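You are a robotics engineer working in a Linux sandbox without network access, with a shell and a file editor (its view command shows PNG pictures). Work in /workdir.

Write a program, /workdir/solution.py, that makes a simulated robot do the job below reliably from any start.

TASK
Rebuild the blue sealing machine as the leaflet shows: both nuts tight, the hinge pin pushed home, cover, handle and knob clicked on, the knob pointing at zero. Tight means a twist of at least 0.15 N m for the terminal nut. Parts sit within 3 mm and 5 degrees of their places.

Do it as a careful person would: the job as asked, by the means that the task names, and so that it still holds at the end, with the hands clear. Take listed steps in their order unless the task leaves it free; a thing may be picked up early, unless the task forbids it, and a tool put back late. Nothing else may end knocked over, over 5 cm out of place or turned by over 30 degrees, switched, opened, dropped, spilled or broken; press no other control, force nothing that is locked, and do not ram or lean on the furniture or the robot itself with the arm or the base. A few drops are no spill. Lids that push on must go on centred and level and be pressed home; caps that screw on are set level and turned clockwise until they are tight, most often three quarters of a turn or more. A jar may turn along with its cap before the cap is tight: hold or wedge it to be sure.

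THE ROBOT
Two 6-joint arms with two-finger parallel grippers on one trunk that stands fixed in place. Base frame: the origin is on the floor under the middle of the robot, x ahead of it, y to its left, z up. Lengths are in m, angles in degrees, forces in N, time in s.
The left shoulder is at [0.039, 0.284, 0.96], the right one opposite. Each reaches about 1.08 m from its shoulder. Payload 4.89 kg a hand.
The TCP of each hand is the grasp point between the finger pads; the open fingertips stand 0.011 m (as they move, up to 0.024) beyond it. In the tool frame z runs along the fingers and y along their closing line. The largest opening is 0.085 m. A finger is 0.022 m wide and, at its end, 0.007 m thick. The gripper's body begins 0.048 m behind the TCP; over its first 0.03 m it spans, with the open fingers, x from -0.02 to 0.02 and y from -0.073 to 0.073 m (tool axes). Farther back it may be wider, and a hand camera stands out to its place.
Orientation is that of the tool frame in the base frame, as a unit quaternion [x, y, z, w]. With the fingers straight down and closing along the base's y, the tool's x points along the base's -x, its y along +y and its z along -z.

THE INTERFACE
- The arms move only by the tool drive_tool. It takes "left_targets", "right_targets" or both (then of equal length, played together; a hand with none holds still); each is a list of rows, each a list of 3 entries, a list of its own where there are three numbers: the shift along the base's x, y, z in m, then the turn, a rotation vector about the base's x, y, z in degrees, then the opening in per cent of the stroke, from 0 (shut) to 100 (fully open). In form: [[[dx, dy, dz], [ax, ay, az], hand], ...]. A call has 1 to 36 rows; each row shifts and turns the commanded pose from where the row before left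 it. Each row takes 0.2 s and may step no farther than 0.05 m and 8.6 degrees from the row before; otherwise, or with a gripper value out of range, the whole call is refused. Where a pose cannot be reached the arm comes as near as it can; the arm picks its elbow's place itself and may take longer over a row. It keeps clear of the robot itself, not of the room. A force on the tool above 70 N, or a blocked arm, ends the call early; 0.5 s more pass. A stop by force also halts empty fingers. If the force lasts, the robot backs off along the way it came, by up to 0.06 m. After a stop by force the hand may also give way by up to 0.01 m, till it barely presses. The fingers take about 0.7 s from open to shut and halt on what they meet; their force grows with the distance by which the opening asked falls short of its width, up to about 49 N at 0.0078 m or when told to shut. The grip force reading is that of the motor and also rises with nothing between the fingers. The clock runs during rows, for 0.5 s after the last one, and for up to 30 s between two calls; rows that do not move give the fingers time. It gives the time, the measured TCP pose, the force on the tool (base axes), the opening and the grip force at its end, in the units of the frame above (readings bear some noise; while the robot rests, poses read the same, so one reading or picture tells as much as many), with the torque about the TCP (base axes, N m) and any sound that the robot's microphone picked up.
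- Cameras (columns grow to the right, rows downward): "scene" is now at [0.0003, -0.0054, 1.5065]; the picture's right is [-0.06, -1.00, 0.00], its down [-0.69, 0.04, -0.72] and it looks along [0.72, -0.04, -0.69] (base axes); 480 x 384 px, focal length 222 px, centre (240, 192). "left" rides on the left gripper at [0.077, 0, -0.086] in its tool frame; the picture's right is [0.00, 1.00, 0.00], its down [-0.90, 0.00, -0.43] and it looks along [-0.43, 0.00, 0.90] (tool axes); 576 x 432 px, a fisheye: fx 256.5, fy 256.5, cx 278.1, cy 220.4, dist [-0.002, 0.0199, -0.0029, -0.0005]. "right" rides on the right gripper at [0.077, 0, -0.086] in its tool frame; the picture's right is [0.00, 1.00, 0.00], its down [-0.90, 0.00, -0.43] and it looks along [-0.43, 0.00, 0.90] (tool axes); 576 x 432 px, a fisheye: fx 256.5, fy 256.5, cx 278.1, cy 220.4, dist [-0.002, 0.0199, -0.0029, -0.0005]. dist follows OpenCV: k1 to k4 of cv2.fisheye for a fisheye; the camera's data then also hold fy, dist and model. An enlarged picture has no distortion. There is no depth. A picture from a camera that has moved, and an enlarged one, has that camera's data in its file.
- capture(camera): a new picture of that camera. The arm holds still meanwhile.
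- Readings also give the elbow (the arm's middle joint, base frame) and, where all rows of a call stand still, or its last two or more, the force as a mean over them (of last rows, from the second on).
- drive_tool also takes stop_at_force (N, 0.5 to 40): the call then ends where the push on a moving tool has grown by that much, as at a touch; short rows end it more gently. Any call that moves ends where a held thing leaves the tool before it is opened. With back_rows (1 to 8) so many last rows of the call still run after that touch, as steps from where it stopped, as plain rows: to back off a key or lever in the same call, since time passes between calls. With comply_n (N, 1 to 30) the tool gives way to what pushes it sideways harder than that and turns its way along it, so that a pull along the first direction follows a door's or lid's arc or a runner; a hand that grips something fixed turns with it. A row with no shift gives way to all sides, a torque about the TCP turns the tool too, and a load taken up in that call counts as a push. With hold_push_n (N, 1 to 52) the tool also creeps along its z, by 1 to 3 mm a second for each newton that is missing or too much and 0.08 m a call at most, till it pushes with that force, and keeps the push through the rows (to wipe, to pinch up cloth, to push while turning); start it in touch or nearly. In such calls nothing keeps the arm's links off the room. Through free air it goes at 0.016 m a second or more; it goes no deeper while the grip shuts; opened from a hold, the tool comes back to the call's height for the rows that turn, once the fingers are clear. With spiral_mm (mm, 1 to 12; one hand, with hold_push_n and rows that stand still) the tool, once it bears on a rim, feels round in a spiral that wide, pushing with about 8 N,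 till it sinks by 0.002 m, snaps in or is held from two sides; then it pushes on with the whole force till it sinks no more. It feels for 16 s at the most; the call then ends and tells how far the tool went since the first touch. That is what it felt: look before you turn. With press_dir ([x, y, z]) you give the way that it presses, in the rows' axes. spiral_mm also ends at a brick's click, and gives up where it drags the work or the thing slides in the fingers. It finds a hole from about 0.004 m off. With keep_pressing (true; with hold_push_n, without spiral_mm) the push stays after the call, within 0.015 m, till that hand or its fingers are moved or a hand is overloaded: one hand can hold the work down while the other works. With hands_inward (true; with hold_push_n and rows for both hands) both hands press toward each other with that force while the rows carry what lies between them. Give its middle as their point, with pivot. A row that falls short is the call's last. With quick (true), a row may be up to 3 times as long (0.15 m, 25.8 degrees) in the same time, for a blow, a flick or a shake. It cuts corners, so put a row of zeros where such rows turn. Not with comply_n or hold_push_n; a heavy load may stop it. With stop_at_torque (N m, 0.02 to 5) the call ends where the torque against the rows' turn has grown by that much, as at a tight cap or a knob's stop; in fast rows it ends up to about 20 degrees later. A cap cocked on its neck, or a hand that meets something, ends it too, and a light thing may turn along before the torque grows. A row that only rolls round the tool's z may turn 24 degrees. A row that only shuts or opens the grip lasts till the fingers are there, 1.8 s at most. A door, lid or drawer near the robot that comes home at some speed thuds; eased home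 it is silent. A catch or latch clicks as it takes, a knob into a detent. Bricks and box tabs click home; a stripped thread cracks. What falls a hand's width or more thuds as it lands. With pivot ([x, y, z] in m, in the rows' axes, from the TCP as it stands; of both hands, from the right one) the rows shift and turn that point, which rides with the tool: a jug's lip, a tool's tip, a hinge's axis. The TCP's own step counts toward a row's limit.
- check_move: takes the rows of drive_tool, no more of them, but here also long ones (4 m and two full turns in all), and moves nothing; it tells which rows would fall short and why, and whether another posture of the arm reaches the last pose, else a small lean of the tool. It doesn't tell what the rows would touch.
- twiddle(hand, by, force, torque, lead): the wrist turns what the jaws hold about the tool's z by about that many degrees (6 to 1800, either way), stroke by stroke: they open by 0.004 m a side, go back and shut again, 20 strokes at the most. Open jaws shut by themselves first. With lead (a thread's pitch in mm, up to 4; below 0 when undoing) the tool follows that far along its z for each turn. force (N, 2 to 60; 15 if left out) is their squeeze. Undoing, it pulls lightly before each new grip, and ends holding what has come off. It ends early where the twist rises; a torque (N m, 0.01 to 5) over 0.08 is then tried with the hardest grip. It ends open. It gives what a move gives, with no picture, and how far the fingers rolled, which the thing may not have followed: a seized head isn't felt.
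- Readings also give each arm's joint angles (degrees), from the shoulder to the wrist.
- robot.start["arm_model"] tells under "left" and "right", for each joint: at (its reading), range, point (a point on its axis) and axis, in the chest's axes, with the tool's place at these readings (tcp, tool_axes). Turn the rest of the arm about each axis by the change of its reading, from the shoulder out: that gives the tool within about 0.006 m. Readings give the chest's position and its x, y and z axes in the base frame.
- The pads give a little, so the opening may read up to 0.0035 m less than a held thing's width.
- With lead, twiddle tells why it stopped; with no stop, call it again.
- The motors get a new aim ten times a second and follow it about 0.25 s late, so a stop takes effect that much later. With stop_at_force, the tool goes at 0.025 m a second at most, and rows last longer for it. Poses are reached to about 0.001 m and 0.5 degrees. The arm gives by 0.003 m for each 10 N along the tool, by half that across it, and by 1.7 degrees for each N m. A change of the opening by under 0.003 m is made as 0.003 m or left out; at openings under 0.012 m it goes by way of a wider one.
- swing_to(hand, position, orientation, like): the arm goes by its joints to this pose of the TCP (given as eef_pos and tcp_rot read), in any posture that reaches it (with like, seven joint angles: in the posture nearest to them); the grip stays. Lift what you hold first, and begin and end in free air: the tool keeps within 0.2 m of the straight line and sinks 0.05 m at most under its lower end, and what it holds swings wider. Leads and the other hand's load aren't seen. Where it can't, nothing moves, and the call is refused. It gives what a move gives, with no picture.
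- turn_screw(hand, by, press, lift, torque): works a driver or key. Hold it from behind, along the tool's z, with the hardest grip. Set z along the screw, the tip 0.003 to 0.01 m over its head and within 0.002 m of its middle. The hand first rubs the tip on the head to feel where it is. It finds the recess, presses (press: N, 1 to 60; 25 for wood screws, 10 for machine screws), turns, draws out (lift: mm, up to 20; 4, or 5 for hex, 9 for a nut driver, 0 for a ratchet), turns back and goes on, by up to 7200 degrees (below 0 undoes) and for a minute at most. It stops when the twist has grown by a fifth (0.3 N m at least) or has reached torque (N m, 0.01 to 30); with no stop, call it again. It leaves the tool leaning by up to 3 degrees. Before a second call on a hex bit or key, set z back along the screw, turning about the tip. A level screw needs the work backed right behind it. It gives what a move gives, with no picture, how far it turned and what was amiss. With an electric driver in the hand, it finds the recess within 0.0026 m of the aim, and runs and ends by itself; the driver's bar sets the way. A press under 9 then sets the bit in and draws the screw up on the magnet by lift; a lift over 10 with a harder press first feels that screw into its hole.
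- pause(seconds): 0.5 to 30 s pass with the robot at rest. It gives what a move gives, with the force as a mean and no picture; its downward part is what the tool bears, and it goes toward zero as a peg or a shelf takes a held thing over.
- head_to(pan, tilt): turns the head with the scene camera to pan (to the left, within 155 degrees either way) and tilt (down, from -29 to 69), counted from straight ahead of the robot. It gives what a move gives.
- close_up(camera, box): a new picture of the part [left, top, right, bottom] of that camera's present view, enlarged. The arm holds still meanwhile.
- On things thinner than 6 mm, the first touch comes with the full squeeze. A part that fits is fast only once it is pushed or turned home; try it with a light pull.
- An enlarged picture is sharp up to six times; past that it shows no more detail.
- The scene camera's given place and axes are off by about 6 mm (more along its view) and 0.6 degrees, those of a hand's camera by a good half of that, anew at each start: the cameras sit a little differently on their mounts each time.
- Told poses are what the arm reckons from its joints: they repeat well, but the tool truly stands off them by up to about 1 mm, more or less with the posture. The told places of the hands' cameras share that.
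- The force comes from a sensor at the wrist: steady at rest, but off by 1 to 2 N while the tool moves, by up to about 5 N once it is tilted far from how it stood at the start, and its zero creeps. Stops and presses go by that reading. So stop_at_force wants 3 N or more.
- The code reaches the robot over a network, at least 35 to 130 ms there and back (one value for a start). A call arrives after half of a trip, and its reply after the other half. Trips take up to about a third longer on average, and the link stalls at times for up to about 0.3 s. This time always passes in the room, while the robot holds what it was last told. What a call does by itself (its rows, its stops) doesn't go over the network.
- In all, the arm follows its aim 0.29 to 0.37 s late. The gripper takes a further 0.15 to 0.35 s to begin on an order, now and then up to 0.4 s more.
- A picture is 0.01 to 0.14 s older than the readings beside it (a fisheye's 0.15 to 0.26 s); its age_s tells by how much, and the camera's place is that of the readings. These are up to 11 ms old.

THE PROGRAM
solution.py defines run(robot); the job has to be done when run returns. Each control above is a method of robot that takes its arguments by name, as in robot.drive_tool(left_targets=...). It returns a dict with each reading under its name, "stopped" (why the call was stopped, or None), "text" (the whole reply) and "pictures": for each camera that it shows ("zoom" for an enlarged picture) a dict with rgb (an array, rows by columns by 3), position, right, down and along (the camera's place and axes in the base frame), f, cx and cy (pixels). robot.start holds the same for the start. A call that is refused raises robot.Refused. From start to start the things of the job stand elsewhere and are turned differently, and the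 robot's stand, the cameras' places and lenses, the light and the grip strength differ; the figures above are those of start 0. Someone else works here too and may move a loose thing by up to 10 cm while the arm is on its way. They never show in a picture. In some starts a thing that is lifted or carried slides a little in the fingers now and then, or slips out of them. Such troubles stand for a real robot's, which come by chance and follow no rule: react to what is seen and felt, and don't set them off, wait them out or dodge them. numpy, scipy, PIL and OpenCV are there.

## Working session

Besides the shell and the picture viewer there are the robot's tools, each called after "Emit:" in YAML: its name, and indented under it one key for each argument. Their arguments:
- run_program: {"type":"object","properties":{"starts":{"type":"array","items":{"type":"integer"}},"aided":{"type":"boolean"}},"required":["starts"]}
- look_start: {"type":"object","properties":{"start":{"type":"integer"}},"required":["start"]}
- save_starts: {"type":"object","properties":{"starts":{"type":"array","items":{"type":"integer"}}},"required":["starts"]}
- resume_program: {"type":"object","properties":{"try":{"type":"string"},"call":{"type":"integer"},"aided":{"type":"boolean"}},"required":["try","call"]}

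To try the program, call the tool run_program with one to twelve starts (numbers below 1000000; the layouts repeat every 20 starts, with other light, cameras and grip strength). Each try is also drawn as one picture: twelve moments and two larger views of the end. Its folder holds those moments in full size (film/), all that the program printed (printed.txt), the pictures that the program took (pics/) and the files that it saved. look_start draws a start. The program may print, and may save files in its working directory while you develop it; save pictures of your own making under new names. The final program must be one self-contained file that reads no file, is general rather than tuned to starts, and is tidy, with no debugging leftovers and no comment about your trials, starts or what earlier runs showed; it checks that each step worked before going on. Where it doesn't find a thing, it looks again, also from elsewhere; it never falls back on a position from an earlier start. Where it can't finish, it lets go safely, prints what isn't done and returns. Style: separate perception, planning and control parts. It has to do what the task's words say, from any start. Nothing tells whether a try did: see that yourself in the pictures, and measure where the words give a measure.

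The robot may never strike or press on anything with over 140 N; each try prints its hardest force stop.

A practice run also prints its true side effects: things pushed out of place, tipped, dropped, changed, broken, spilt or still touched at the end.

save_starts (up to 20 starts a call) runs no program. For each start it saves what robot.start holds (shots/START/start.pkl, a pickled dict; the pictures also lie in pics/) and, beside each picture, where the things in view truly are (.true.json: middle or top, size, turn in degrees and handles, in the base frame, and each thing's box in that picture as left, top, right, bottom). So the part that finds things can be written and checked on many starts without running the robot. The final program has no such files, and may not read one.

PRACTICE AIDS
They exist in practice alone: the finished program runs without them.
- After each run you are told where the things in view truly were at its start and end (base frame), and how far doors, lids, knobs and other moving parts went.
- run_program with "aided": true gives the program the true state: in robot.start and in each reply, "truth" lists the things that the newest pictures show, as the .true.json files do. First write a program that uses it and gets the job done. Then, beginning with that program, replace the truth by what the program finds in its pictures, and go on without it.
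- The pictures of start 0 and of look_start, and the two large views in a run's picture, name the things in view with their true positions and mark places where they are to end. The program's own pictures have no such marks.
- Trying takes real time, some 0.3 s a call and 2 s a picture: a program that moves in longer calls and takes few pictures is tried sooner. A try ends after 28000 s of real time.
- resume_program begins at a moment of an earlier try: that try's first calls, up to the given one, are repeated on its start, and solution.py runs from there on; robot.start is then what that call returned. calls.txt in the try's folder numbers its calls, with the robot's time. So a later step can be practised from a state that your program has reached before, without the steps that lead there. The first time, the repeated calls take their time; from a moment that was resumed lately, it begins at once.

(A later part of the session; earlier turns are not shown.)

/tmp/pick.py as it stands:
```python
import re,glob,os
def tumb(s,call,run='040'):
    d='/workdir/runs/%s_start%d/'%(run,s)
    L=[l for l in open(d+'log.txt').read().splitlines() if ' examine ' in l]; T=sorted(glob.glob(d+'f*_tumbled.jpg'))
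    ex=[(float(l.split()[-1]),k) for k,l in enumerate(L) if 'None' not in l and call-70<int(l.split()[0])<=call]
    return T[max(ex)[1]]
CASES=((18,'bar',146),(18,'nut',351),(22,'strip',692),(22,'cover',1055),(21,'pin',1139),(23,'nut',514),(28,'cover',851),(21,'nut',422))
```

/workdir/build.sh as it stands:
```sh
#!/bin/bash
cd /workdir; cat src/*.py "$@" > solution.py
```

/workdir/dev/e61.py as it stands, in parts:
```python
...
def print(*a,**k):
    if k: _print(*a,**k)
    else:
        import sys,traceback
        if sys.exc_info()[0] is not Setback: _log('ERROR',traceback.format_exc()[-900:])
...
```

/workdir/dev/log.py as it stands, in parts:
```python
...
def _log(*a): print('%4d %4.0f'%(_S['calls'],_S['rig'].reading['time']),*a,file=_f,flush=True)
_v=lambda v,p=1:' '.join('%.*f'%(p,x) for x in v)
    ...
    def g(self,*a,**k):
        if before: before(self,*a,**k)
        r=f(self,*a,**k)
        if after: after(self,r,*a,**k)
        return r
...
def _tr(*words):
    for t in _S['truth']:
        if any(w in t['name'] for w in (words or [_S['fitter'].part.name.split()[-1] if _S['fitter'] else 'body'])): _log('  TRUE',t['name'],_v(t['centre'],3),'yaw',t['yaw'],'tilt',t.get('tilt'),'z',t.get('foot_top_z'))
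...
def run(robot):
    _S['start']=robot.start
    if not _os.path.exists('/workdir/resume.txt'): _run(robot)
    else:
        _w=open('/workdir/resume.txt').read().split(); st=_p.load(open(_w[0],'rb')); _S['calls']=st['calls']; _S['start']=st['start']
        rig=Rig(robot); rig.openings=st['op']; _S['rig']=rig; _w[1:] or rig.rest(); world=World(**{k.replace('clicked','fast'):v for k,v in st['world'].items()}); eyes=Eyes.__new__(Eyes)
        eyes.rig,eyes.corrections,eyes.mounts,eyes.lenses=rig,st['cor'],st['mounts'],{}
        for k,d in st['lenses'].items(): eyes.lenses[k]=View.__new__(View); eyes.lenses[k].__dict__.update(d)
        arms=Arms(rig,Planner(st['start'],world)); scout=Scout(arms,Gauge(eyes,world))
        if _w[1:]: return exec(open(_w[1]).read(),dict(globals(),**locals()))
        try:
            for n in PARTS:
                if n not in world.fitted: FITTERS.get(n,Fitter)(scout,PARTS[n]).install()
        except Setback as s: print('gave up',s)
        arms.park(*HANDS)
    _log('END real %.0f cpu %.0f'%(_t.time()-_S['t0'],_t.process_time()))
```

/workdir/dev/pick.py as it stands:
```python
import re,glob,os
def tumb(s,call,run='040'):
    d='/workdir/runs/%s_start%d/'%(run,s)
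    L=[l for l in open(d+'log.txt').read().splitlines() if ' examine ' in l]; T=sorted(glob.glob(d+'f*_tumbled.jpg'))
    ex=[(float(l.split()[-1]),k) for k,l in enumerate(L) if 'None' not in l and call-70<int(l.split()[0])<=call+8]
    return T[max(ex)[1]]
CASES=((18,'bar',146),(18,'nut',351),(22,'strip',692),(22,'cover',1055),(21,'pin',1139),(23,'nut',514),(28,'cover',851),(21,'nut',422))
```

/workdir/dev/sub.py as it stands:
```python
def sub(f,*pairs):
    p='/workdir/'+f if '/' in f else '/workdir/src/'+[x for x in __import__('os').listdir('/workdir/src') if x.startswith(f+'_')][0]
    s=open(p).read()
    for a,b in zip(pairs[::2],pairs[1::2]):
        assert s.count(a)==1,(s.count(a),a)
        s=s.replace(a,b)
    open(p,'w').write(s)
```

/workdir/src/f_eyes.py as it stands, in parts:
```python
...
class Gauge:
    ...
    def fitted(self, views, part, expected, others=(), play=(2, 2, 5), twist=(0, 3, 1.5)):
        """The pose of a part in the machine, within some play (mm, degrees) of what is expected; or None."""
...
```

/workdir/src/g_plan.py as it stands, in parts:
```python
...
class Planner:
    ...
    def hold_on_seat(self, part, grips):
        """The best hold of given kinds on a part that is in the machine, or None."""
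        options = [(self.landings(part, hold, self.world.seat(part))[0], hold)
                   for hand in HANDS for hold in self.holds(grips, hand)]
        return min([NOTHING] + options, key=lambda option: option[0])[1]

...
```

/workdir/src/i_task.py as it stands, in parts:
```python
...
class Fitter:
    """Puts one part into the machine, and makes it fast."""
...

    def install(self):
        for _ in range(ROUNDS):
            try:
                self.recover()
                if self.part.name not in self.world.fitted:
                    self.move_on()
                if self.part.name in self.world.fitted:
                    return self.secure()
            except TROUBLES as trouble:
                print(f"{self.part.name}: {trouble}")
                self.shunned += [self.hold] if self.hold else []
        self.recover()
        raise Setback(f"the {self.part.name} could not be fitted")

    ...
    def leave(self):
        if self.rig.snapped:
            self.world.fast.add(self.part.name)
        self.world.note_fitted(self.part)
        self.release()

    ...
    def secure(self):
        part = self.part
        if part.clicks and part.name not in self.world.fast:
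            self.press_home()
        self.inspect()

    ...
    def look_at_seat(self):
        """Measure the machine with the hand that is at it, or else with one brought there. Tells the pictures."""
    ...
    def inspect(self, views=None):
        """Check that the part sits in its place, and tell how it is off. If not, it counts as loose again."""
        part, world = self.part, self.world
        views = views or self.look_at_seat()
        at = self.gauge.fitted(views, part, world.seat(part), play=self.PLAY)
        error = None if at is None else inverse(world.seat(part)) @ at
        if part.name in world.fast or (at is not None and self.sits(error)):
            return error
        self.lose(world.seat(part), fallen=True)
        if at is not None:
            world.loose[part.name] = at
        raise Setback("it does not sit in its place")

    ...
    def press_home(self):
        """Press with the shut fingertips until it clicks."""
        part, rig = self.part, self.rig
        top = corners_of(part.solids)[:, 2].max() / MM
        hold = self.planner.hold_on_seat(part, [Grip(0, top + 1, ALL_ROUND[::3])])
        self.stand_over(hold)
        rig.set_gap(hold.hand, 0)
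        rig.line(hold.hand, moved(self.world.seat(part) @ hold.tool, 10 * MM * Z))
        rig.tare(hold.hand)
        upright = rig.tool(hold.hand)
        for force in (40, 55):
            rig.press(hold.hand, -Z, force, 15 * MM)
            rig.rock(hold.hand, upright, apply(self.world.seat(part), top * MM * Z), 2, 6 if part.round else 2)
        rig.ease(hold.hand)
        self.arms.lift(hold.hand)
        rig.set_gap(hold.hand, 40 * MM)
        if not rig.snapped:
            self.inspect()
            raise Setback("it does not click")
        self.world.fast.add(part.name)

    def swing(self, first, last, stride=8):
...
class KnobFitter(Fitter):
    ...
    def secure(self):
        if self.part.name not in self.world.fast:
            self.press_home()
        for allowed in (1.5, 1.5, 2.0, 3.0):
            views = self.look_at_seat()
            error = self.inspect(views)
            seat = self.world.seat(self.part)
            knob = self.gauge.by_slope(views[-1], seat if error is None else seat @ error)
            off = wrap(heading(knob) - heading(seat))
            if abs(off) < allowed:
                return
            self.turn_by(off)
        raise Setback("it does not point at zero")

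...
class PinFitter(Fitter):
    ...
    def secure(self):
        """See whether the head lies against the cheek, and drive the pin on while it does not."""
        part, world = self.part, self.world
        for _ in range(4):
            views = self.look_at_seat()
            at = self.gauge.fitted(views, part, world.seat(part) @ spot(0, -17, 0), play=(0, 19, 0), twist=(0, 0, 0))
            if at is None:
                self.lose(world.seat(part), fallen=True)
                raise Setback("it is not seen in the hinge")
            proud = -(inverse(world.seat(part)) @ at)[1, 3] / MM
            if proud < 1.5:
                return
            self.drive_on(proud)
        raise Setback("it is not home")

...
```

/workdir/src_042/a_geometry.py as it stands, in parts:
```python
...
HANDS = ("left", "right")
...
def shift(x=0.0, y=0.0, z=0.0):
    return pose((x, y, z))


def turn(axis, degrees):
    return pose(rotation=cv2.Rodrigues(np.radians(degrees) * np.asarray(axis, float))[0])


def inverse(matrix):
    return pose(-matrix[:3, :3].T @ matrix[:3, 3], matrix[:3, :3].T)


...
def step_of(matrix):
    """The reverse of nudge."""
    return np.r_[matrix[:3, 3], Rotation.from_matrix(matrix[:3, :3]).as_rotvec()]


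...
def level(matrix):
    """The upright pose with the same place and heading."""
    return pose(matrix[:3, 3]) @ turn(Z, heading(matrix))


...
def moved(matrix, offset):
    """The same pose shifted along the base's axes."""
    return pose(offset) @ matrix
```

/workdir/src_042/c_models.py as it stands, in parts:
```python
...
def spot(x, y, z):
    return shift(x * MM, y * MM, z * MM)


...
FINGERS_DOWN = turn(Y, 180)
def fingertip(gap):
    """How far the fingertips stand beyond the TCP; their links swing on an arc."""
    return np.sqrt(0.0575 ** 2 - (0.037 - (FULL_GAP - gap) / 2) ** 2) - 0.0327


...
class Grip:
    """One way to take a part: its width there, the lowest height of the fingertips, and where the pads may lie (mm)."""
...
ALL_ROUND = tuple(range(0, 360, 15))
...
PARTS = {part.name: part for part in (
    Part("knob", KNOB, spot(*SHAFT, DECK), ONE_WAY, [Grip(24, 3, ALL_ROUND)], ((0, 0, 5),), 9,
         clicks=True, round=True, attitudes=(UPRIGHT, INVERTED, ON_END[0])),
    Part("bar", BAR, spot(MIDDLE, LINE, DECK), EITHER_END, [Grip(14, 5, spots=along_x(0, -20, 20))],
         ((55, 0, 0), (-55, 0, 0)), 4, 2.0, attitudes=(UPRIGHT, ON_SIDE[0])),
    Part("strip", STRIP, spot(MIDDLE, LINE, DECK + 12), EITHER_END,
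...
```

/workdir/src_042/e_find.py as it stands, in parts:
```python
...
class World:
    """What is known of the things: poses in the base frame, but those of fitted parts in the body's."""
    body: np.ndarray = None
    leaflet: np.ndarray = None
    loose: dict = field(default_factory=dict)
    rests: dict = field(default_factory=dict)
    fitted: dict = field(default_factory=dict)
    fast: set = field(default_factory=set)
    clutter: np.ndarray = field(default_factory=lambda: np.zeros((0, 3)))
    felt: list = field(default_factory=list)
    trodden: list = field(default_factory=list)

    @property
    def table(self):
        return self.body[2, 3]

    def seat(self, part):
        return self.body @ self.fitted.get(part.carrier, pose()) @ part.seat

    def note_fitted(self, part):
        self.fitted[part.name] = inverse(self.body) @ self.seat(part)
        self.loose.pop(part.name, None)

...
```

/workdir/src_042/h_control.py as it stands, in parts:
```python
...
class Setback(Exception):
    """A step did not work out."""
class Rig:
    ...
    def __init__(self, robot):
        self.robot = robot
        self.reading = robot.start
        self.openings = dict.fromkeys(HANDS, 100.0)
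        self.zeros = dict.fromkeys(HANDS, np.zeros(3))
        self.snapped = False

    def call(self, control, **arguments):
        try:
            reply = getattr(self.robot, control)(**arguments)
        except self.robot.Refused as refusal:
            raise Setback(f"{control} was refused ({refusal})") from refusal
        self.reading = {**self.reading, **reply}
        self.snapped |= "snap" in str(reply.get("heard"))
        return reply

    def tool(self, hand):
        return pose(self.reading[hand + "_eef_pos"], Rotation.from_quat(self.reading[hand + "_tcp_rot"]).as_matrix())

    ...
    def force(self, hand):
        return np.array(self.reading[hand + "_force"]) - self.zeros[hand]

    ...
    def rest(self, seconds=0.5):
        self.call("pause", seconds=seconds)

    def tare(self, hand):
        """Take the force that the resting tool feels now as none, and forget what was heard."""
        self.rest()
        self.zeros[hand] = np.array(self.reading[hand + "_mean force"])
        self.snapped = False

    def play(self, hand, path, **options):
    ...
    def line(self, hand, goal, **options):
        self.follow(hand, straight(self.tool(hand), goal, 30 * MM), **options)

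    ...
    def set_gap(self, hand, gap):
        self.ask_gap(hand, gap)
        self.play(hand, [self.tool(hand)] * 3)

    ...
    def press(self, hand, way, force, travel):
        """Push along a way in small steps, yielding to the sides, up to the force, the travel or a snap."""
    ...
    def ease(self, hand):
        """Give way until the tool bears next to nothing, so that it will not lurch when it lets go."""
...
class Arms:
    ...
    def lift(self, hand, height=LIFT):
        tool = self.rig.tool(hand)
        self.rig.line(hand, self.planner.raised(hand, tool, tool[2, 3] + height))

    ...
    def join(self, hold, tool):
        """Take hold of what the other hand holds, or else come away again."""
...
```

```bash
cd /workdir; cat > /tmp/ed.py <<'E'
exec(open('/workdir/dev/sub.py').read())
sub('e','''    fast: set = field(default_factory=set)
''','')
sub('h','''        self.zeros = dict.fromkeys(HANDS, np.zeros(3))
        self.snapped = False
''','''        self.zeros = dict.fromkeys(HANDS, np.zeros(3))
        self.catches = 0
''',
'''        self.snapped |= "snap" in str(reply.get("heard"))
        return reply
''','''        heard = str(reply.get("heard"))
        self.catches += heard.count("snap") - heard.count("pop")
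        return reply

    @property
    def snapped(self):
        """Whether a new catch has taken. One that pops open under load and snaps shut again does not count."""
        return self.catches > 0

    def forget_snaps(self):
        self.catches = min(self.catches, 0)
''',
'''as none, and forget what was heard."""''','''as none."""''',
'''"_mean force"])
        self.snapped = False
''','''"_mean force"])
''')
sub('i','''    def install(self):
''','''    def install(self):
        self.rig.forget_snaps()
''',
'''        if self.rig.snapped:
            self.world.fast.add(self.part.name)
''','',
'''        part = self.part
        if part.clicks and part.name not in self.world.fast:
''','''        if self.part.clicks and not self.rig.snapped:
''',
'''if part.name in world.fast or (''','''if self.rig.snapped or (''',
'''            raise Setback("it does not click")
        self.world.fast.add(part.name)
''','''            raise Setback("it does not click")
''',
'''        if self.part.name not in self.world.fast:
            self.press_home()
        for allowed in (1.5, 1.5, 2.0, 3.0):
''','''        for allowed in (1.5, 1.5, 2.0, 3.0):
            if not self.rig.snapped:
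                self.press_home()
''',
'''        for _ in range(4):
            views = self.look_at_seat()
            at = self.gauge.fitted(views, part, world.seat(part) @ spot(0, -17, 0)''','''        for allowed in (0.7, 1.2, 1.5, 2.0):
            views = self.look_at_seat()
            at = self.gauge.fitted(views, part, world.seat(part) @ spot(0, -17, 0)''',
'''if proud < 1.5:''','''if proud < allowed:''')
sub('./dev/log.py',"{k.replace('clicked','fast'):v for k,v in st['world'].items()}","{k:v for k,v in st['world'].items() if k!='fast'}")
E
python3 /tmp/ed.py; ./build.sh dev/log.py; for s in 042_start43 042_start45 043_start55 043_start56; do grep '===== handle' runs/$s/log.txt; done; tail -n +545 runs/043_start56/calls.txt | head -20; grep -n 'World(' dev/t*.py dev/common.py dev/pick.py | cut -c1-150 | tail -8
```

```text
 573  918 ===== handle real 2104 cpu 53
 572  924 ===== handle real 2044 cpu 70
 546  850 ===== handle real 1920 cpu 50
 539  843 ===== handle real 1866 cpu 52
545 859.0 s capture
546 860.0 s drive_tool
547 861.1 s pause
548 861.2 s capture
549 863.0 s drive_tool
550 864.7 s drive_tool
551 866.1 s drive_tool
552 870.9 s drive_tool
553 871.8 s drive_tool
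554 872.8 s pause
555 872.9 s capture
556 873.0 s close_up
557 873.0 s close_up
558 877.1 s drive_tool
559 878.4 s drive_tool
560 879.6 s drive_tool
561 880.9 s drive_tool
562 882.0 s pause
563 882.8 s drive_tool
564 883.7 s drive_tool
dev/t14.py:6:    full=View(L['full']); W=World()
dev/t15.py:19:    d,S=Ws[s]; W=World(**copy.deepcopy(d)); P=Planner(S,W); t0=time.time(); out='%d:'%s; at=dict(PARKED)
dev/t17.py:3:st=pickle.load(open(R+'state_pin.pkl','rb')); W=World(**st['world'])
dev/t18.py:2:st=pickle.load(open('/workdir/runs/029_start5/state_bar.pkl','rb')); W=World(**st['world']); P=Planner(st['start'],W)
dev/t19.py:2:st=pickle.load(open('/workdir/runs/029_start5/state_bar.pkl','rb')); W=World(**st['world']); P=Planner(st['start'],W)
dev/t31.py:5:    d=pickle.load(open(f,'rb')); d['tiles']=[mkview(v) for v in d['tiles']]; d['views']=[mkview(v) for v in d['views']]; d['world']=World
dev/t40.py:7:    d=pickle.load(open(rows[i]['f'],'rb')); d['views']=[mkview(v) for v in d['views']]; d['world']=World(**d['world']); d['part']=PARTS[d
dev/t48.py:5:    f=tumb(s,call,run)[:-3]+'pkl'; d=pickle.load(open(f,'rb')); W=World(**d['world']); part=PARTS[d['name']]
```

```bash
cd /workdir; head -12 dev/common.py | cut -c1-200; cat >> dev/common.py <<'E'
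_W0=World
def World(**k): return _W0(**{a:b for a,b in k.items() if a not in('fast','clicked')})
E
echo /workdir/runs/043_start56/state_handle.pkl > resume.txt
```

```text
import pickle,sys,glob,json,time,os
for f in sorted(glob.glob('/workdir/src/*.py')): exec(compile(open(f).read(),f,'exec'))
np.set_printoptions(suppress=True,precision=3,linewidth=200)
def overlay(view,solids,at,sc=1,im=None,col=(255,0,0)):
    if im is None: im=cv2.resize(view.rgb,None,fx=sc,fy=sc,interpolation=cv2.INTER_CUBIC)
    e,px,n=seen_outline(view,solids,at,5)
    for p,w in zip(px,e.weights):
        if np.abs(p).max()<5000: cv2.circle(im,tuple(np.round(((p+.5)*sc-.5)*16).astype(int)),12,col if w>=.5 else (255,255,0),-1,cv2.LINE_AA,4)
    return im
def show(ims,cols,name='/tmp/m.png',sc=1):
    H=max(i.shape[0] for i in ims);W=max(i.shape[1] for i in ims)
    M=np.zeros(((len(ims)+cols-1)//cols*H,cols*W,3),np.uint8)
```

Emit:
resume_program:
  try: "043_start56"
  call: 539
  aided: true

```text
start 56: the program ran to its end; ended at 943 s after 78 calls; force stops 0; side effects: none; picture: runs/044_start56/film.png
truly, at the start (base frame, m): sealing machine body middle [0.86, 0.032, 0.781], turned -91.0 degrees; insulating bar middle [0.744, 0.228, 0.736], turned -178.0 degrees; heating strip middle [0.722, 0.044, 0.748], turned -94.0 degrees; pressing arm middle [0.743, -0.206, 0.751], turned -98.0 degrees; hinge pin middle [0.836, -0.221, 0.755], turned -111.0 degrees; terminal nut middle [0.898, 0.361, 0.736], turned 93.0 degrees; terminal nut middle [0.892, 0.258, 0.736], turned 123.0 degrees; strip cover middle [0.78, 0.319, 0.738], turned -69.0 degrees; arm handle middle [1.009, 0.336, 0.737], turned -148.0 degrees; timer knob middle [1.005, -0.229, 0.738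], turned -136.0 degrees
truly, at the end (base frame, m): sealing machine body middle [0.86, 0.032, 0.781], turned -91.0 degrees; insulating bar middle [0.876, 0.059, 0.785], turned 89.0 degrees; heating strip middle [0.876, 0.059, 0.793], turned 89.0 degrees; pressing arm middle [0.877, 0.032, 0.816], turned -91.0 degrees; hinge pin middle [0.869, -0.078, 0.822], turned -92.0 degrees; terminal nut middle [0.875, -0.024, 0.802], turned 42.0 degrees; terminal nut middle [0.877, 0.142, 0.802], turned 57.0 degrees; strip cover middle [0.876, 0.059, 0.787], turned 89.0 degrees; arm handle middle [0.878, 0.118, 0.838], turned -90.0 degrees; timer knob middle [0.829, 0.062, 0.787], turned -89.0 degrees
```

```bash
cd /workdir; ./lg 044_start56 all | sed -n '/aligned/,$p' | cut -c1-110
```

```text
 557  875   aligned 0.09 0.10 0.57 -0.01 0.10 0.55
 559  877       -0.2 -0.2 6.8 -0.0 -0.0 0.1 F -0 -0 0 M 0.00 -0.06 0.02 gap 68.0
 560  878       -0.3 -0.2 4.6 -0.0 -0.0 0.1 F -1 0 0 M -0.07 -0.10 -0.02 gap 68.0
 561  879       -0.3 -0.1 2.5 -0.0 -0.0 0.1 F -0 0 0 M -0.08 -0.05 -0.06 gap 68.0
 562  880       -0.1 -0.2 1.4 -0.0 -0.0 0.1 F -1 0 2 M -0.09 -0.15 -0.06 gap 68.0
 563  880       -0.1 -0.3 1.3 -0.0 -0.0 0.1 F -1 0 4 M -0.09 -0.12 -0.05 gap 68.0
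 564  881       -0.1 -0.3 1.3 -0.0 -0.0 0.1 F -1 0 6 M -0.08 -0.10 -0.05 gap 68.0
 565  882       -0.0 -0.3 1.0 -0.0 -0.0 0.1 F -1 1 8 M -0.07 -0.02 -0.06 gap 68.0
 566  883       0.1 -0.2 1.0 0.1 -0.1 0.3 F -0 1 12 M -0.09 0.04 -0.06 gap 68.0
 567  884       0.3 0.2 0.9 0.2 -0.1 0.1 F -1 1 15 M -0.07 0.04 -0.05 gap 68.0
 568  885       0.3 0.5 0.9 0.3 -0.1 0.1 F -2 1 18 M -0.08 0.04 -0.05 gap 68.0
 569  886       0.4 0.4 0.8 0.5 -0.1 0.1 F -0 1 22 M -0.07 0.01 -0.03 gap 68.0
 570  886       0.5 0.8 0.7 0.6 -0.1 0.1 F -2 2 25 M -0.08 0.05 -0.03 gap 68.0
 571  887       0.4 0.8 0.4 0.7 -0.3 0.1 F -0 0 26 M -0.14 -0.01 -0.07 gap 68.0
 572  888       0.3 0.8 0.4 0.7 -0.3 0.1 F -0 0 26 M -0.10 0.01 -0.07 gap 68.0
 576  897   rocked F 2 0 27
 577  898        F 2 1 16 M -0.21 0.03 -0.07 gap 68.0
 578  899        F 0 -0 9 M -0.22 0.01 -0.06 gap 68.0
 579  900        F 2 1 7 M -0.22 0.00 -0.06 gap 68.0
 580  900        F 1 -0 2 M -0.20 -0.04 -0.08 gap 68.0
 587  909    f008_machine d 0.3 -0.7 0.3 -0.0 0.1 0.0 sup 0.81 n 141
 591  915        F 1 -0 -0 M -0.03 0.03 -0.01 gap 0.0
 592  916        F 0 -0 0 M -0.01 -0.03 0.00 gap 0.0
 593  917        F 1 -0 -0 M -0.06 0.02 -0.01 gap 0.0
 594  918        F 0 -1 1 M 0.00 -0.05 0.01 gap 0.0
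 595  919        F 0 -0 2 M -0.03 -0.02 0.01 gap 0.0
 596  919        F -0 -0 4 M -0.01 -0.07 0.01 gap 0.0
 597  920        F -0 -0 7 M -0.01 -0.02 0.01 gap 0.0
 598  921        F -1 -0 10 M 0.02 0.01 0.00 gap 0.0
 599  922        F -2 0 14 M 0.02 0.06 -0.02 gap 0.0
 600  923        F -1 0 17 M 0.00 0.02 0.00 gap 0.0
 601  924        F -1 -0 20 M 0.06 0.05 0.00 gap 0.0
 602  924        F -1 0 23 M 0.08 0.11 -0.01 gap 0.0
 603  925        F -1 0 25 M 0.09 0.09 -0.03 gap 0.0
 604  926        F -2 0 29 M 0.10 0.13 -0.04 gap 0.0
 605  927    ! drive_tool stopped: None heard: snap
 605  927        F -3 0 32 M 0.10 0.10 -0.02 gap 0.0
 605  927   rocked F -3 0 32
 605  927   rocked F -3 0 32
 606  928        F -1 0 19 M -0.01 -0.01 -0.02 gap 0.0
 607  929        F 1 -1 12 M 0.06 -0.05 0.03 gap 0.0
 608  930        F 1 -1 7 M 0.07 -0.08 0.05 gap 0.0
 609  931        F 0 -0 4 M -0.02 -0.10 0.03 gap 0.0
 610  932        F 1 -1 2 M -0.01 -0.09 0.02 gap 0.0
 616  936    f009_machine d -0.1 0.1 -0.1 -0.0 0.1 -0.0 sup 0.83 n 131
 616  936    f010_fitted d 0.3 1.6 -0.5 -0.6 0.2 0.4 sup 0.78 n 545
 616  936    f011_fitted d -0.2 1.3 0.4 -0.3 1.3 0.8 sup 0.77 n 547
 616  936   TRUE arm handle 0.878 0.118 0.838 yaw -90.0 tilt 0 z [0.831, 0.846]
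 617  943 END real 1963 cpu 10
```

```bash
cd /workdir; echo /workdir/runs/043_start55/state_handle.pkl > resume.txt
```

```text
(no output)
```

Emit:
resume_program:
  try: "043_start55"
  call: 546
  aided: true

```text
start 55: the program ran to its end; ended at 1158 s after 256 calls; force stops 0; side effects: none; picture: runs/045_start55/film.png
truly, at the start (base frame, m): sealing machine body middle [0.847, -0.008, 0.781], turned -94.0 degrees; insulating bar middle [0.698, 0.201, 0.736], turned 95.0 degrees; heating strip middle [0.722, 0.033, 0.748], turned -113.0 degrees; pressing arm middle [0.71, -0.213, 0.751], turned 72.0 degrees; hinge pin middle [0.819, -0.189, 0.755], turned -86.0 degrees; terminal nut middle [0.965, 0.246, 0.736], turned -66.0 degrees; terminal nut middle [0.788, 0.207, 0.736], turned 164.0 degrees; strip cover middle [0.84, 0.26, 0.738], turned -89.0 degrees; arm handle middle [0.894, 0.237, 0.737], turned 85.0 degrees; timer knob middle [0.899, -0.289, 0.738], turned -106.0 degrees; year block middle [0.731, -0.452, 0.753], turned -94.0 degrees; pin rest middle [0.819, -0.189, 0.743], turned -86.0 degrees; day block middle [0.786, -0.455, 0.753], turned -94.0 degrees; month block middle [0.728, -0.506, 0.753], turned -94.0 degrees; strip rest middle [0.722, 0.033, 0.738], turned -113.0 degrees
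truly, at the end (base frame, m): sealing machine body middle [0.846, -0.008, 0.781], turned -94.0 degrees; insulating bar middle [0.864, 0.019, 0.785], turned -94.0 degrees; heating strip middle [0.864, 0.019, 0.793], turned 86.0 degrees; pressing arm middle [0.865, -0.007, 0.816], turned -95.0 degrees; hinge pin middle [0.849, -0.118, 0.822], turned -94.0 degrees; terminal nut middle [0.869, 0.101, 0.802], turned -131.0 degrees; terminal nut middle [0.859, -0.064, 0.802], turned 112.0 degrees; strip cover middle [0.864, 0.018, 0.787], turned 86.0 degrees; arm handle middle [0.872, 0.078, 0.838], turned 86.0 degrees; timer knob middle [0.817, 0.024, 0.787], turned -94.0 degrees
handle: it does not click
handle: it does not sit in its place
```

```bash
cd /workdir; rm resume.txt; ./lg 045_start55 all | sed -n '/aligned/,$p' | cut -c1-110
```

```text
 565  880   aligned -0.23 0.05 0.09 -0.22 0.05 0.07
 567  882       -0.0 -0.3 6.3 0.0 -0.0 -0.0 F -0 0 1 M 0.11 -0.05 0.04 gap 36.1
 568  882       -0.0 -0.3 4.2 0.0 -0.0 -0.0 F 1 1 1 M 0.06 0.02 0.04 gap 36.1
 569  883       -0.3 -0.3 2.0 0.0 -0.0 -0.0 F -0 1 0 M 0.01 -0.06 0.05 gap 36.1
 570  884       -0.0 -0.3 0.9 0.0 0.1 -0.0 F -0 1 3 M 0.08 -0.06 0.05 gap 36.1
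 571  885       -0.0 -0.3 0.9 0.0 0.1 -0.0 F -0 0 5 M 0.11 -0.01 0.05 gap 36.1
 572  886       -0.0 -0.2 0.8 0.0 0.1 -0.0 F -0 1 7 M 0.12 0.01 0.06 gap 36.1
 573  886       -0.1 -0.0 0.5 0.0 0.1 -0.0 F -0 1 9 M 0.12 0.09 0.03 gap 36.1
 574  887       -0.1 0.2 0.8 -0.1 0.0 -0.1 F -0 1 11 M 0.10 0.10 0.04 gap 36.1
 575  888       -0.1 0.5 0.7 -0.1 0.0 -0.1 F -1 1 15 M 0.12 0.17 0.02 gap 36.1
 576  889       -0.2 0.4 0.7 0.2 -0.0 0.0 F 0 1 18 M 0.13 0.15 0.03 gap 36.1
 577  890    ! drive_tool stopped: None heard: pop
 577  890       -0.2 0.6 0.6 0.2 -0.0 0.0 F -0 1 21 M 0.09 0.17 0.03 gap 36.1
 578  891    ! drive_tool stopped: None heard: snap
 578  891       -0.2 0.8 0.4 0.3 -0.1 0.0 F -1 2 24 M 0.03 0.18 0.03 gap 36.1
 579  892       -0.4 1.0 0.2 0.4 -0.1 0.0 F -1 2 26 M 0.00 0.20 0.02 gap 36.1
 580  892       -0.2 1.2 0.1 0.4 -0.3 -0.1 F -2 2 28 M -0.04 0.20 0.00 gap 36.1
 584  902   rocked F -0 1 27
 585  902        F 2 -1 17 M 0.15 0.02 0.02 gap 36.1
 586  903        F 1 0 11 M 0.17 -0.02 0.01 gap 36.1
 587  904        F 1 0 6 M 0.15 -0.06 0.02 gap 36.1
 588  905        F 1 -0 4 M 0.17 -0.04 0.01 gap 36.1
 589  906        F 0 -0 3 M 0.15 -0.03 0.02 gap 36.1
 597  916    f008_machine d 0.5 0.5 0.2 0.0 0.1 0.1 sup 0.81 n 184
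 601  922        F -1 0 0 M -0.02 -0.02 0.04 gap 0.0
 602  922        F -0 -0 0 M 0.07 0.08 0.05 gap 0.0
 603  923        F -0 0 0 M -0.01 0.03 0.03 gap 0.0
 604  924        F -0 0 0 M 0.03 0.03 0.04 gap 0.0
 605  925        F -0 -0 0 M 0.05 0.04 0.03 gap 0.0
 606  926        F -1 0 3 M 0.04 0.02 0.03 gap 0.0
 607  926        F -1 0 5 M 0.04 0.05 0.03 gap 0.0
 608  927        F -1 1 8 M 0.01 0.10 0.02 gap 0.0
 609  928        F -2 1 12 M 0.04 0.12 0.02 gap 0.0
 610  929        F -1 -1 15 M 0.02 0.10 0.02 gap 0.0
 611  930        F -0 1 18 M 0.04 0.15 0.02 gap 0.0
 612  931        F -2 1 22 M 0.10 0.21 0.02 gap 0.0
 613  932        F -3 -0 24 M 0.09 0.24 0.00 gap 0.0
 614  932        F -2 1 27 M 0.11 0.24 0.00 gap 0.0
 615  933        F -2 -0 30 M 0.09 0.23 0.02 gap 0.0
 616  934        F -2 -0 33 M 0.10 0.28 0.02 gap 0.0
 617  935        F -3 -0 36 M 0.11 0.30 0.00 gap 0.0
 618  936        F -1 2 40 M 0.09 0.35 -0.02 gap 0.0
 619  937        F -1 0 41 M 0.06 0.34 -0.01 gap 0.0
 620  939    ! drive_tool stopped: None heard: pop
 623  946   rocked F -2 0 41
 624  946        F -2 1 44 M 0.10 0.39 -0.13 gap 0.0
 625  947        F -2 1 47 M 0.09 0.46 -0.11 gap 0.0
 626  948        F -2 1 50 M 0.10 0.41 -0.10 gap 0.0
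 627  949        F -2 1 53 M 0.04 0.39 -0.06 gap 0.0
 628  950        F -2 1 55 M 0.13 0.42 -0.06 gap 0.0
 629  951        F -2 1 56 M 0.13 0.41 -0.04 gap 0.0
 633  960   rocked F -3 0 56
 634  960        F -1 0 35 M 0.03 0.37 -0.13 gap 0.0
 635  961        F 2 -1 20 M -0.05 0.20 0.00 gap 0.0
 636  962    ! drive_tool stopped: None heard: snap
 636  962        F 2 -1 13 M -0.06 0.07 -0.02 gap 0.0
 637  963        F 1 -1 8 M -0.07 0.06 0.00 gap 0.0
 638  964        F 0 -2 6 M -0.03 0.06 0.00 gap 0.0
 644  968    f009_machine d -0.3 0.2 -0.3 0.0 0.1 -0.0 sup 0.84 n 185
 644  968    f010_fitted d 0.4 1.6 0.8 0.6 -0.2 -0.2 sup 0.86 n 388
 644  968    f011_fitted d 0.5 1.6 0.8 0.6 -0.3 -0.2 sup 0.86 n 387
 644  968 SETBACK it does not click
 644  968   TRUE arm handle 0.870 0.079 0.839 yaw 86.0 tilt 0 z [0.832, 0.847]
 651  977    f012_machine d 0.2 0.1 0.1 0.0 0.1 -0.0 sup 0.83 n 184
 655  983        F -0 -0 0 M 0.10 0.00 0.03 gap 0.0
 656  984        F -0 -0 -0 M 0.03 -0.02 0.02 gap 0.0
 657  984        F -1 0 0 M -0.03 -0.10 0.01 gap 0.0
 658  985        F -0 -0 -0 M 0.11 -0.01 0.03 gap 0.0
 659  986        F -0 -0 1 M 0.07 0.03 0.02 gap 0.0
 660  987        F -0 -0 4 M 0.08 0.03 0.02 gap 0.0
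 661  988        F -1 0 7 M 0.07 0.07 0.01 gap 0.0
 662  988        F -1 0 10 M 0.09 0.11 0.01 gap 0.0
 663  989        F -2 1 14 M 0.08 0.16 0.00 gap 0.0
 664  990        F -0 1 16 M 0.10 0.15 0.02 gap 0.0
 665  991        F -2 1 20 M 0.08 0.21 -0.01 gap 0.0
 666  992    ! drive_tool stopped: None heard: pop
 666  992        F -2 0 22 M -0.01 0.28 -0.03 gap 0.0
 667  993        F -3 1 27 M 0.02 0.25 -0.02 gap 0.0
 668  994        F -1 -0 29 M 0.02 0.28 -0.02 gap 0.0
 669  994        F -1 -0 30 M -0.01 0.31 -0.02 gap 0.0
 670  995        F -2 0 35 M 0.05 0.28 0.01 gap 0.0
 671  996        F -2 0 36 M 0.02 0.29 -0.05 gap 0.0
 672  997        F -2 0 39 M 0.06 0.26 0.00 gap 0.0
 673  998        F -2 1 41 M 0.00 0.31 -0.04 gap 0.0
 677 1007   rocked F -1 0 41
 678 1008        F -2 1 44 M 0.12 0.41 -0.17 gap 0.0
 679 1009        F -2 0 47 M 0.19 0.40 -0.16 gap 0.0
 680 1010        F -3 0 50 M 0.21 0.37 -0.12 gap 0.0
 681 1010        F -3 1 54 M 0.12 0.49 -0.04 gap 0.0
 682 1011        F -3 1 56 M 0.10 0.54 -0.05 gap 0.0
 686 1020   rocked F -4 2 56
 687 1021        F -0 -2 32 M 0.01 0.17 -0.09 gap 0.0
 688 1022        F 2 -1 19 M -0.06 0.04 0.00 gap 0.0
 689 1023    ! drive_tool stopped: None heard: snap
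 689 1023        F 3 -1 13 M -0.08 0.07 -0.05 gap 0.0
 690 1024        F 2 -1 9 M -0.06 0.09 -0.01 gap 0.0
 691 1024        F 0 -0 6 M 0.03 0.04 0.01 gap 0.0
 697 1028    f013_machine d -0.2 -0.2 0.4 0.0 0.1 -0.0 sup 0.82 n 185
 697 1028    f014_fitted d 0.8 2.9 0.6 0.4 0.0 -0.4 sup 0.83 n 391
 697 1028    f015_fitted d 0.8 2.9 0.6 0.4 -0.0 -0.4 sup 0.83 n 391
 697 1028 SETBACK it does not sit in its place
 697 1028   TRUE arm handle 0.871 0.078 0.839 yaw 86.0 tilt 0 z [0.832, 0.847]
 699 1033  plan left lean 20 yaw 0 at 0 0 10 cost 1.0 spare 16 src 0.871 0.078 0.833 -94 up -0.0 0.0 1.0    ha
 703 1040    f016_loose d -2.0 -0.3 0.7 0.0 -0.1 0.0 sup 0.89 n 53
 706 1042    f017_loose d 2.1 -0.1 -0.9 -0.0 0.1 -0.0 sup 0.87 n 55
 709 1044    f018_loose d -1.5 0.0 -0.0 -0.0 -0.0 0.0 sup 0.84 n 58
 711 1048   shut gap 36.1 force 36
 717 1053    f019_held d 0.8 -0.2 -0.2 -0.1 0.4 -0.3 sup 0.77 n 480
 717 1053    f020_held d 0.8 -0.2 -0.2 -0.1 0.4 -0.3 sup 0.78 n 480
 717 1053    f021_machine d 0.1 -0.3 -0.4 0.0 0.1 -0.1 sup 0.92 n 117
 717 1053    f022_fitted d -0.3 1.2 0.3 -0.1 -0.1 -0.8 sup 0.82 n 122
 717 1053    f023_fitted d -0.2 1.2 0.3 -0.2 -0.1 -0.8 sup 0.82 n 121
 722 1062   aligned -0.09 0.11 -0.98 0.08 0.10 -0.95
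 724 1064       -0.1 0.1 5.4 -0.1 0.1 -0.3 F 0 -0 -0 M 0.08 -0.02 0.09 gap 36.1
 725 1065       -0.1 -0.1 4.4 -0.1 0.1 -0.3 F 0 0 -0 M 0.01 -0.01 0.08 gap 36.1
 726 1065       0.1 -0.1 1.6 -0.1 0.1 -0.3 F 0 0 0 M 0.03 -0.02 0.07 gap 36.1
 727 1066       -0.1 0.1 0.8 -0.0 -0.0 -0.3 F 0 -0 3 M 0.11 -0.07 0.09 gap 36.1
 728 1067       -0.1 0.2 0.7 -0.0 -0.0 -0.3 F -0 -0 5 M 0.14 -0.07 0.08 gap 36.1
 729 1068       -0.1 0.5 0.6 0.0 0.1 -0.3 F -0 -0 7 M 0.15 -0.05 0.07 gap 36.1
 730 1069       -0.2 0.5 0.6 0.2 0.1 -0.2 F 0 -0 9 M 0.14 -0.07 0.07 gap 36.1
 731 1070       -0.2 0.4 0.5 0.2 0.1 -0.2 F 0 -0 11 M 0.14 -0.05 0.07 gap 36.1
 732 1070       -0.3 0.6 0.5 0.3 -0.0 -0.4 F 0 -0 14 M 0.16 0.00 0.06 gap 36.1
 733 1071       -0.4 0.7 0.4 0.3 -0.0 -0.4 F -1 -0 18 M 0.13 0.01 0.07 gap 36.1
 734 1072    ! drive_tool stopped: None heard: pop
 734 1072       -0.4 0.7 0.4 0.3 -0.0 -0.3 F -1 -0 21 M 0.09 0.10 0.04 gap 36.1
 735 1073       -0.5 0.9 0.4 0.4 -0.1 -0.3 F -1 -0 24 M 0.06 0.14 0.04 gap 36.1
 736 1074       -0.4 1.1 0.3 0.4 -0.3 -0.4 F -2 -0 26 M 0.05 0.16 0.01 gap 36.1
 739 1081    ! drive_tool stopped: None heard: snap
 740 1083    ! drive_tool stopped: None heard: pop
 740 1083   rocked F -0 0 26
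 741 1084        F 1 -0 16 M -0.03 -0.17 0.06 gap 36.1
 742 1085    ! drive_tool stopped: None heard: snap
 742 1085        F 2 -0 9 M 0.00 -0.18 0.06 gap 36.1
 743 1085        F 1 -0 5 M 0.02 -0.12 0.05 gap 36.1
 744 1086        F 2 -1 4 M 0.05 -0.12 0.06 gap 36.1
 745 1087        F 1 -1 3 M 0.01 -0.09 0.05 gap 36.1
 753 1098    f024_machine d -0.1 0.5 0.2 0.0 0.1 0.1 sup 0.83 n 181
 757 1104        F -0 -0 -1 M 0.14 -0.02 0.04 gap 0.0
 758 1104        F 0 0 -0 M 0.09 0.02 0.02 gap 0.0
 759 1105        F -0 0 0 M 0.05 0.00 0.02 gap 0.0
 760 1106        F -0 -0 0 M 0.09 -0.01 0.04 gap 0.0
 761 1107        F -0 -0 0 M 0.09 -0.03 0.05 gap 0.0
 762 1108        F -1 0 3 M 0.10 -0.01 0.04 gap 0.0
 763 1109        F -1 0 5 M 0.07 0.02 0.04 gap 0.0
 764 1110        F -1 0 8 M 0.09 0.04 0.04 gap 0.0
 765 1110        F -1 1 12 M 0.09 0.09 0.04 gap 0.0
 766 1111        F -1 -1 14 M 0.10 0.07 0.05 gap 0.0
 767 1112        F -2 1 19 M 0.15 0.12 0.04 gap 0.0
 768 1113    ! drive_tool stopped: None heard: pop
 768 1113        F -1 -1 21 M 0.11 0.14 0.04 gap 0.0
 769 1114        F -2 1 24 M 0.13 0.17 0.02 gap 0.0
 770 1114        F -3 1 25 M 0.04 0.26 0.01 gap 0.0
 771 1115        F -2 0 29 M 0.08 0.28 0.01 gap 0.0
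 772 1116        F -1 -0 31 M 0.09 0.21 0.03 gap 0.0
 773 1117        F -2 0 35 M 0.14 0.27 0.01 gap 0.0
 774 1118        F -2 0 38 M 0.10 0.25 -0.01 gap 0.0
 775 1119        F -2 0 40 M 0.09 0.27 -0.01 gap 0.0
 776 1120        F -2 1 41 M 0.02 0.28 -0.05 gap 0.0
 780 1128   rocked F -2 1 43
 781 1129        F -2 1 46 M 0.08 0.36 -0.14 gap 0.0
 782 1130        F -2 1 49 M 0.11 0.39 -0.11 gap 0.0
 783 1131        F -1 2 51 M 0.10 0.37 -0.11 gap 0.0
 784 1132    ! drive_tool stopped: None heard: snap
 784 1132        F -2 2 54 M 0.11 0.39 -0.10 gap 0.0
 785 1133    ! drive_tool stopped: None heard: pop
 785 1133        F -2 -1 55 M 0.11 0.36 -0.09 gap 0.0
 786 1134        F -1 -0 56 M 0.09 0.43 -0.06 gap 0.0
 788 1138    ! drive_tool stopped: None heard: snap
 790 1143   rocked F -2 2 59
 791 1143        F 1 -2 33 M 0.00 0.31 -0.14 gap 0.0
 792 1144        F 2 -1 19 M 0.04 0.20 -0.04 gap 0.0
 793 1145    ! drive_tool stopped: None heard: snap
 793 1145        F 1 -2 13 M 0.07 0.13 0.01 gap 0.0
 794 1146        F 2 -2 8 M 0.03 0.10 0.05 gap 0.0
 795 1147        F 1 0 5 M 0.08 0.07 0.04 gap 0.0
 801 1151    f025_machine d 0.3 0.1 -0.1 0.0 0.1 -0.0 sup 0.79 n 184
 801 1151    f026_fitted d 0.8 1.0 -0.6 0.7 -0.2 0.5 sup 0.87 n 392
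 801 1151    f027_fitted d 0.9 1.0 -0.6 0.7 -0.4 0.4 sup 0.87 n 392
 801 1151   TRUE arm handle 0.872 0.078 0.838 yaw 86.0 tilt 0 z [0.831, 0.846]
 802 1158 END real 2405 cpu 23
```

```bash
cd /workdir; ls resume.txt; cat > /tmp/sn.py <<'E'
import glob,re
for d in sorted(glob.glob('/workdir/runs/03[68]_*')+glob.glob('/workdir/runs/04[23]_*')):
    S={s.split(' real')[0]:s for s in open(d+'/log.txt').read().split('===== ')[1:]}; o='%3s:'%d.split('start')[1]
    for n in ('knob','cover','handle'):
        if n not in S: continue
        L=S[n].splitlines(); ev=[]; last=0; tips=False; mx=0
        for i,l in enumerate(L):
            m=re.search(r' F (\S+) (\S+) (\S+)',l)
            if m: last=float(m[3]); tips='gap 0.0' in l or (tips and 'gap' not in l)
            if 'heard:' in l and 'None' not in l.split('heard:')[1] and 'thud' not in l:
                nx=L[i+1]; m=re.search(r' F (\S+) (\S+) (\S+)',nx)
                ev.append(l.split('heard: ')[1].replace('snap','S').replace('pop','P').replace(', ','')+'%d'%last+('r' if 'rocked' in nx or not m else '')+'t'*tips)
        o+=' %-14s'%' '.join(ev)
    m=re.search(r'plan (\w+) lean (\S+) yaw (\S+) at (\S+)',S.get('handle','')); g=re.findall(r'shut gap \S+ force (\S+)',S.get('handle',''))
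    f=re.findall(r'_fitted d (\S+) (\S+)',S.get('handle',''))
    print(o,m and m.groups(),g[:1],'arm y',f and f[0][1],'end y',f and f[-2][1])
E
python3 /tmp/sn.py
```

```text
  1: S17            S23            S18            ('left', '20', '0', '0') ['43'] arm y [] end y []
 12: S25            S19            S17            ('left', '30', '0', '0') ['48'] arm y [] end y []
 13: S19            None [] arm y [] end y []
  2: S14            S16            P18 S21        ('left', '20', '0', '0') ['36'] arm y [] end y []
  3: S17            S12            S14            ('left', '10', '0', '0') ['50'] arm y [] end y []
  6: S23            S15            SP20 S23       ('left', '-10', '0', '0') ['42'] arm y [] end y []
  7: S16            S22            None [] arm y [] end y []
  8: S10            S10            SP20 S23       ('left', '0', '0', '0') ['38'] arm y [] end y []
 24: S2r            S0r            P3r S3r        ('left', '10', '0', '-10') ['42'] arm y 0.5 end y -0.4
 25: S0r            S0r            S0r            ('left', '10', '90', '0') ['48'] arm y 0.1 end y 0.1
 27: S0r            S0r            P0r S0r        ('left', '0', '0', '0') ['42'] arm y 0.3 end y 0.1
 29: S0r            S0r            SP0r S20       ('left', '10', '0', '0') ['44'] arm y 0.4 end y -0.0
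 30: S0r            S0r            P0r SS0r       ('left', '0', '0', '-10') ['38'] arm y 0.3 end y -0.1
 33: S0r            S0r            SP0r S24       ('left', '30', '90', '0') ['46'] arm y 0.6 end y 0.7
 34: S0r            S0r            P0r S0r        ('left', '0', '0', '0') ['47'] arm y 0.4 end y 0.5
 35: S0r            S0r            P0r S0r        ('left', '10', '0', '0') ['38'] arm y 0.2 end y -0.2
 36: S0r            S0r            P40r S40r S31t ('left', '30', '90', '0') ['47'] arm y 0.5 end y 1.7
 37: S0r            S0r            P0r SS0r       ('left', '0', '0', '0') ['38'] arm y 0.7 end y -0.3
 38: S0r            S0r            P0r SS0r       ('left', '0', '0', '0') ['46'] arm y -0.4 end y -0.1
 39: S0r            S0r            P0r S0r        ('left', '20', '90', '0') ['45'] arm y 0.8 end y -0.2
 40: S26r           S22            S18            ('left', '0', '0', '0') ['43'] arm y -0.0 end y -0.3
 41: S16            S16            S16            ('left', '20', '0', '0') ['46'] arm y 0.4 end y 0.1
 42: S24            S16            S14            ('left', '20', '0', '0') ['44'] arm y 0.3 end y 0.8
 43: S14            S9             P19 S21        ('left', '0', '0', '0') ['44'] arm y 0.6 end y -0.1
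 44: S13            S12            P17 SS21       ('left', '10', '0', '-10') ['41'] arm y 0.3 end y -0.9
 45: S13            S19            P24 S25        ('left', '10', '90', '0') ['50'] arm y 0.6 end y 0.1
 46: S22            S14            P18 S21        ('left', '-10', '0', '0') ['42'] arm y -0.0 end y 0.1
 47: S22            S22            S14            ('left', '0', '0', '0') ['43'] arm y 0.0 end y -0.1
 48: S24            S17            S31t           ('left', '0', '0', '0') ['39'] arm y 0.3 end y 0.4
 49: S23            S16            S16            ('left', '10', '0', '0') ['51'] arm y 0.6 end y -0.4
 50: S26r           S20            P25 SS27r      ('left', '0', '0', '-10') ['44'] arm y 0.6 end y 0.2
 51: S13            S25            S14            ('left', '20', '90', '0') ['48'] arm y 1.7 end y -0.4
 52: S20            S18            S16            ('left', '30', '0', '0') ['40'] arm y -0.1 end y -0.2
 53: S10            S21            SP22 S25       ('left', '30', '90', '0') ['43'] arm y 0.3 end y -0.3
 54: S15            S11            P17 SS20       ('left', '0', '0', '0') ['47'] arm y 0.4 end y -0.1
 55: S20            S16            P20 S21        ('left', '10', '0', '0') ['37'] arm y 0.7 end y 0.3
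 56: S16            S24            P32t S36t      ('left', '30', '90', '0') ['36'] arm y 0.3 end y 1.5
 57: S13            S20            PS22 S26       ('left', '0', '0', '0') ['45'] arm y 0.6 end y 0.4
 58: S24            S25            S15            ('left', '0', '0', '0') ['41'] arm y -0.2 end y -0.6
 59: S25            S21            S15            ('left', '20', '90', '0') ['39'] arm y 0.5 end y -0.2
 60: S22            S16            SP21 S24       ('left', '0', '0', '0') ['51'] arm y 0.2 end y 0.2
 61: S10            S20            S14            ('left', '20', '0', '0') ['48'] arm y -0.1 end y 0.5
 62: S22            S21            PS20 S24       ('left', '20', '0', '0') ['44'] arm y 0.5 end y 0.6
 63: S16            S17            S15            ('left', '0', '0', '0') ['40'] arm y 0.4 end y -0.4ls: cannot access 'resume.txt': No such file or directory
```

```bash
cd /workdir; wc -l runs/045_start55/calls.txt; sed -n '588,600p' runs/045_start55/calls.txt; sed -n '/^class World/,$p' src/e_find.py | sed -n 12,60p
```

```text
802 runs/045_start55/calls.txt
588 904.9 s drive_tool
589 905.8 s drive_tool
590 907.4 s drive_tool
591 908.5 s drive_tool
592 914.0 s drive_tool
593 914.9 s drive_tool
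594 915.9 s pause
595 916.0 s capture
596 916.0 s close_up
597 916.0 s close_up
598 918.8 s drive_tool
599 919.6 s drive_tool
600 920.6 s pause
    @property
    def table(self):
        return self.body[2, 3]

    def seat(self, part):
        return self.body @ self.fitted.get(part.carrier, pose()) @ part.seat

    def note_fitted(self, part):
        self.fitted[part.name] = inverse(self.body) @ self.seat(part)
        self.loose.pop(part.name, None)

    def assembly(self, but=None):
        """The body with the fitted parts, in its own frame. Only the body's edges count in a fit."""
        return BODY + [solid for name, at in self.fitted.items() if name != but
                       for solid in placed(PARTS[name].solids, at, 0.0)]

    def machine(self, but=None):
        return placed(self.assembly(but), self.body)

    def lying(self, but=None, but_rest=None):
        """The loose parts and the rests."""
        parts = [placed(PARTS[name].solids, at) for name, at in self.loose.items() if name != but]
        rests = [placed(PARTS[name].rest, at) for name, at in self.rests.items() if name != but_rest]
        return [solid for solids in parts + rests for solid in solids]

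    def on_rest(self, part):
        if part.name not in self.rests:
            return False
        distance, angle = apart(self.loose[part.name], self.rests[part.name] @ spot(0, 0, part.raised))
        return distance < 5 * MM and angle < 3

    def standing(self):
        """The tall things, which hide the table behind them."""
        return self.machine() + placed(LEAFLET, self.leaflet)

    def inland(self, point):
        """How far a point lies within the places where things were found, which are on the table for certain."""
        rim = cv2.convexHull(np.array(self.trodden)[:, :2].astype(np.float32))
        return cv2.pointPolygonTest(rim, (float(point[0]), float(point[1])), True)

    def guesses(self, part, views, centre, radius):
        """Where pictures from one place hint at a lost part: a few places on the table or the deck, the likeliest first."""
        views = [view.behind(view.blinds + placed(LEAFLET, self.leaflet)) for view in views]
        known, finds = self.machine() + self.lying(), []
        table = Chart(views, np.r_[centre[:2], self.table], radius)
        deck = Chart(views, apply(self.body, DECK * MM * Z), 0.25)
        on_deck = BODY[0].placed(self.body).distance(deck.cells) < 2.5 * CHART_HEIGHT
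        for chart, ground in ((table, ~table.covered(self.machine(), 1, 0)), (deck, on_deck)):
            tints = chart.unexplained(part.solids, known) * ground[..., None]
```

```bash
cd /workdir; cat > dev/e70.py <<'E'
part=PARTS['handle']; F=Fitter(scout,part); world.note_fitted(part); h='left'; rig.openings[h]=20; rig.rest()
F.hold=arms.planner.hold_on_seat(part,[Grip(0,16,ALL_ROUND[::3])])
def meas():
    views=F.look_at_seat(); nom=world.body@PARTS['arm'].seat@part.seat
    at=scout.gauge.fitted(views,part,world.seat(part),play=(2,3,3))
    _log('HANDLE vs nominal',_v(step_of(inverse(nom)@at)*_U)); return level(at)
def trial(dx,dy,dz=15,top=38):
    at=meas(); rig.set_gap(h,0)
    side=np.sign((inverse(at)@rig.tool(h))[1,1]) or 1
    T=at@spot(dx,dy,dz)@turn(Z,0 if side>0 else 180)@turn(X,6)@spot(0,6.6,0)@turn(Y,0)@FINGERS_DOWN@shift(z=-fingertip(0))
    rig.line(h,moved(T,.025*Z)); rig.line(h,moved(T,.003*Z)); rig.tare(h); c=rig.catches; t0=rig.tool(h); m0=np.array(rig.reading[h+'_torque']); R=at[:3,:3]
    _log('TRIAL',dx,dy)
    rig.catches=-50; rig.press(h,-Z,top,.02)
    _log('  at end d',_v((rig.tool(h)-T)[:3,3]@R*1000),'F',_v(rig.force(h)@R),'M',_v((rig.reading[h+'_torque']-m0)@R,2))
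    rig.ease(h); arms.lift(h); rig.set_gap(h,.04); _log('  NET',rig.catches+50)
for a in eval(open('/workdir/dev/e70.txt').read()): trial(*a)
meas(); _tr('handle','cover','pressing')
E
echo '[(0,0),(0,7),(0,-7),(-20,0),(20,0),(63,0,0,50),(115,0,0,50)]' > dev/e70.txt; echo /workdir/runs/045_start55/state_handle.pkl /workdir/dev/e70.py > resume.txt
```

```text
(no output)
```

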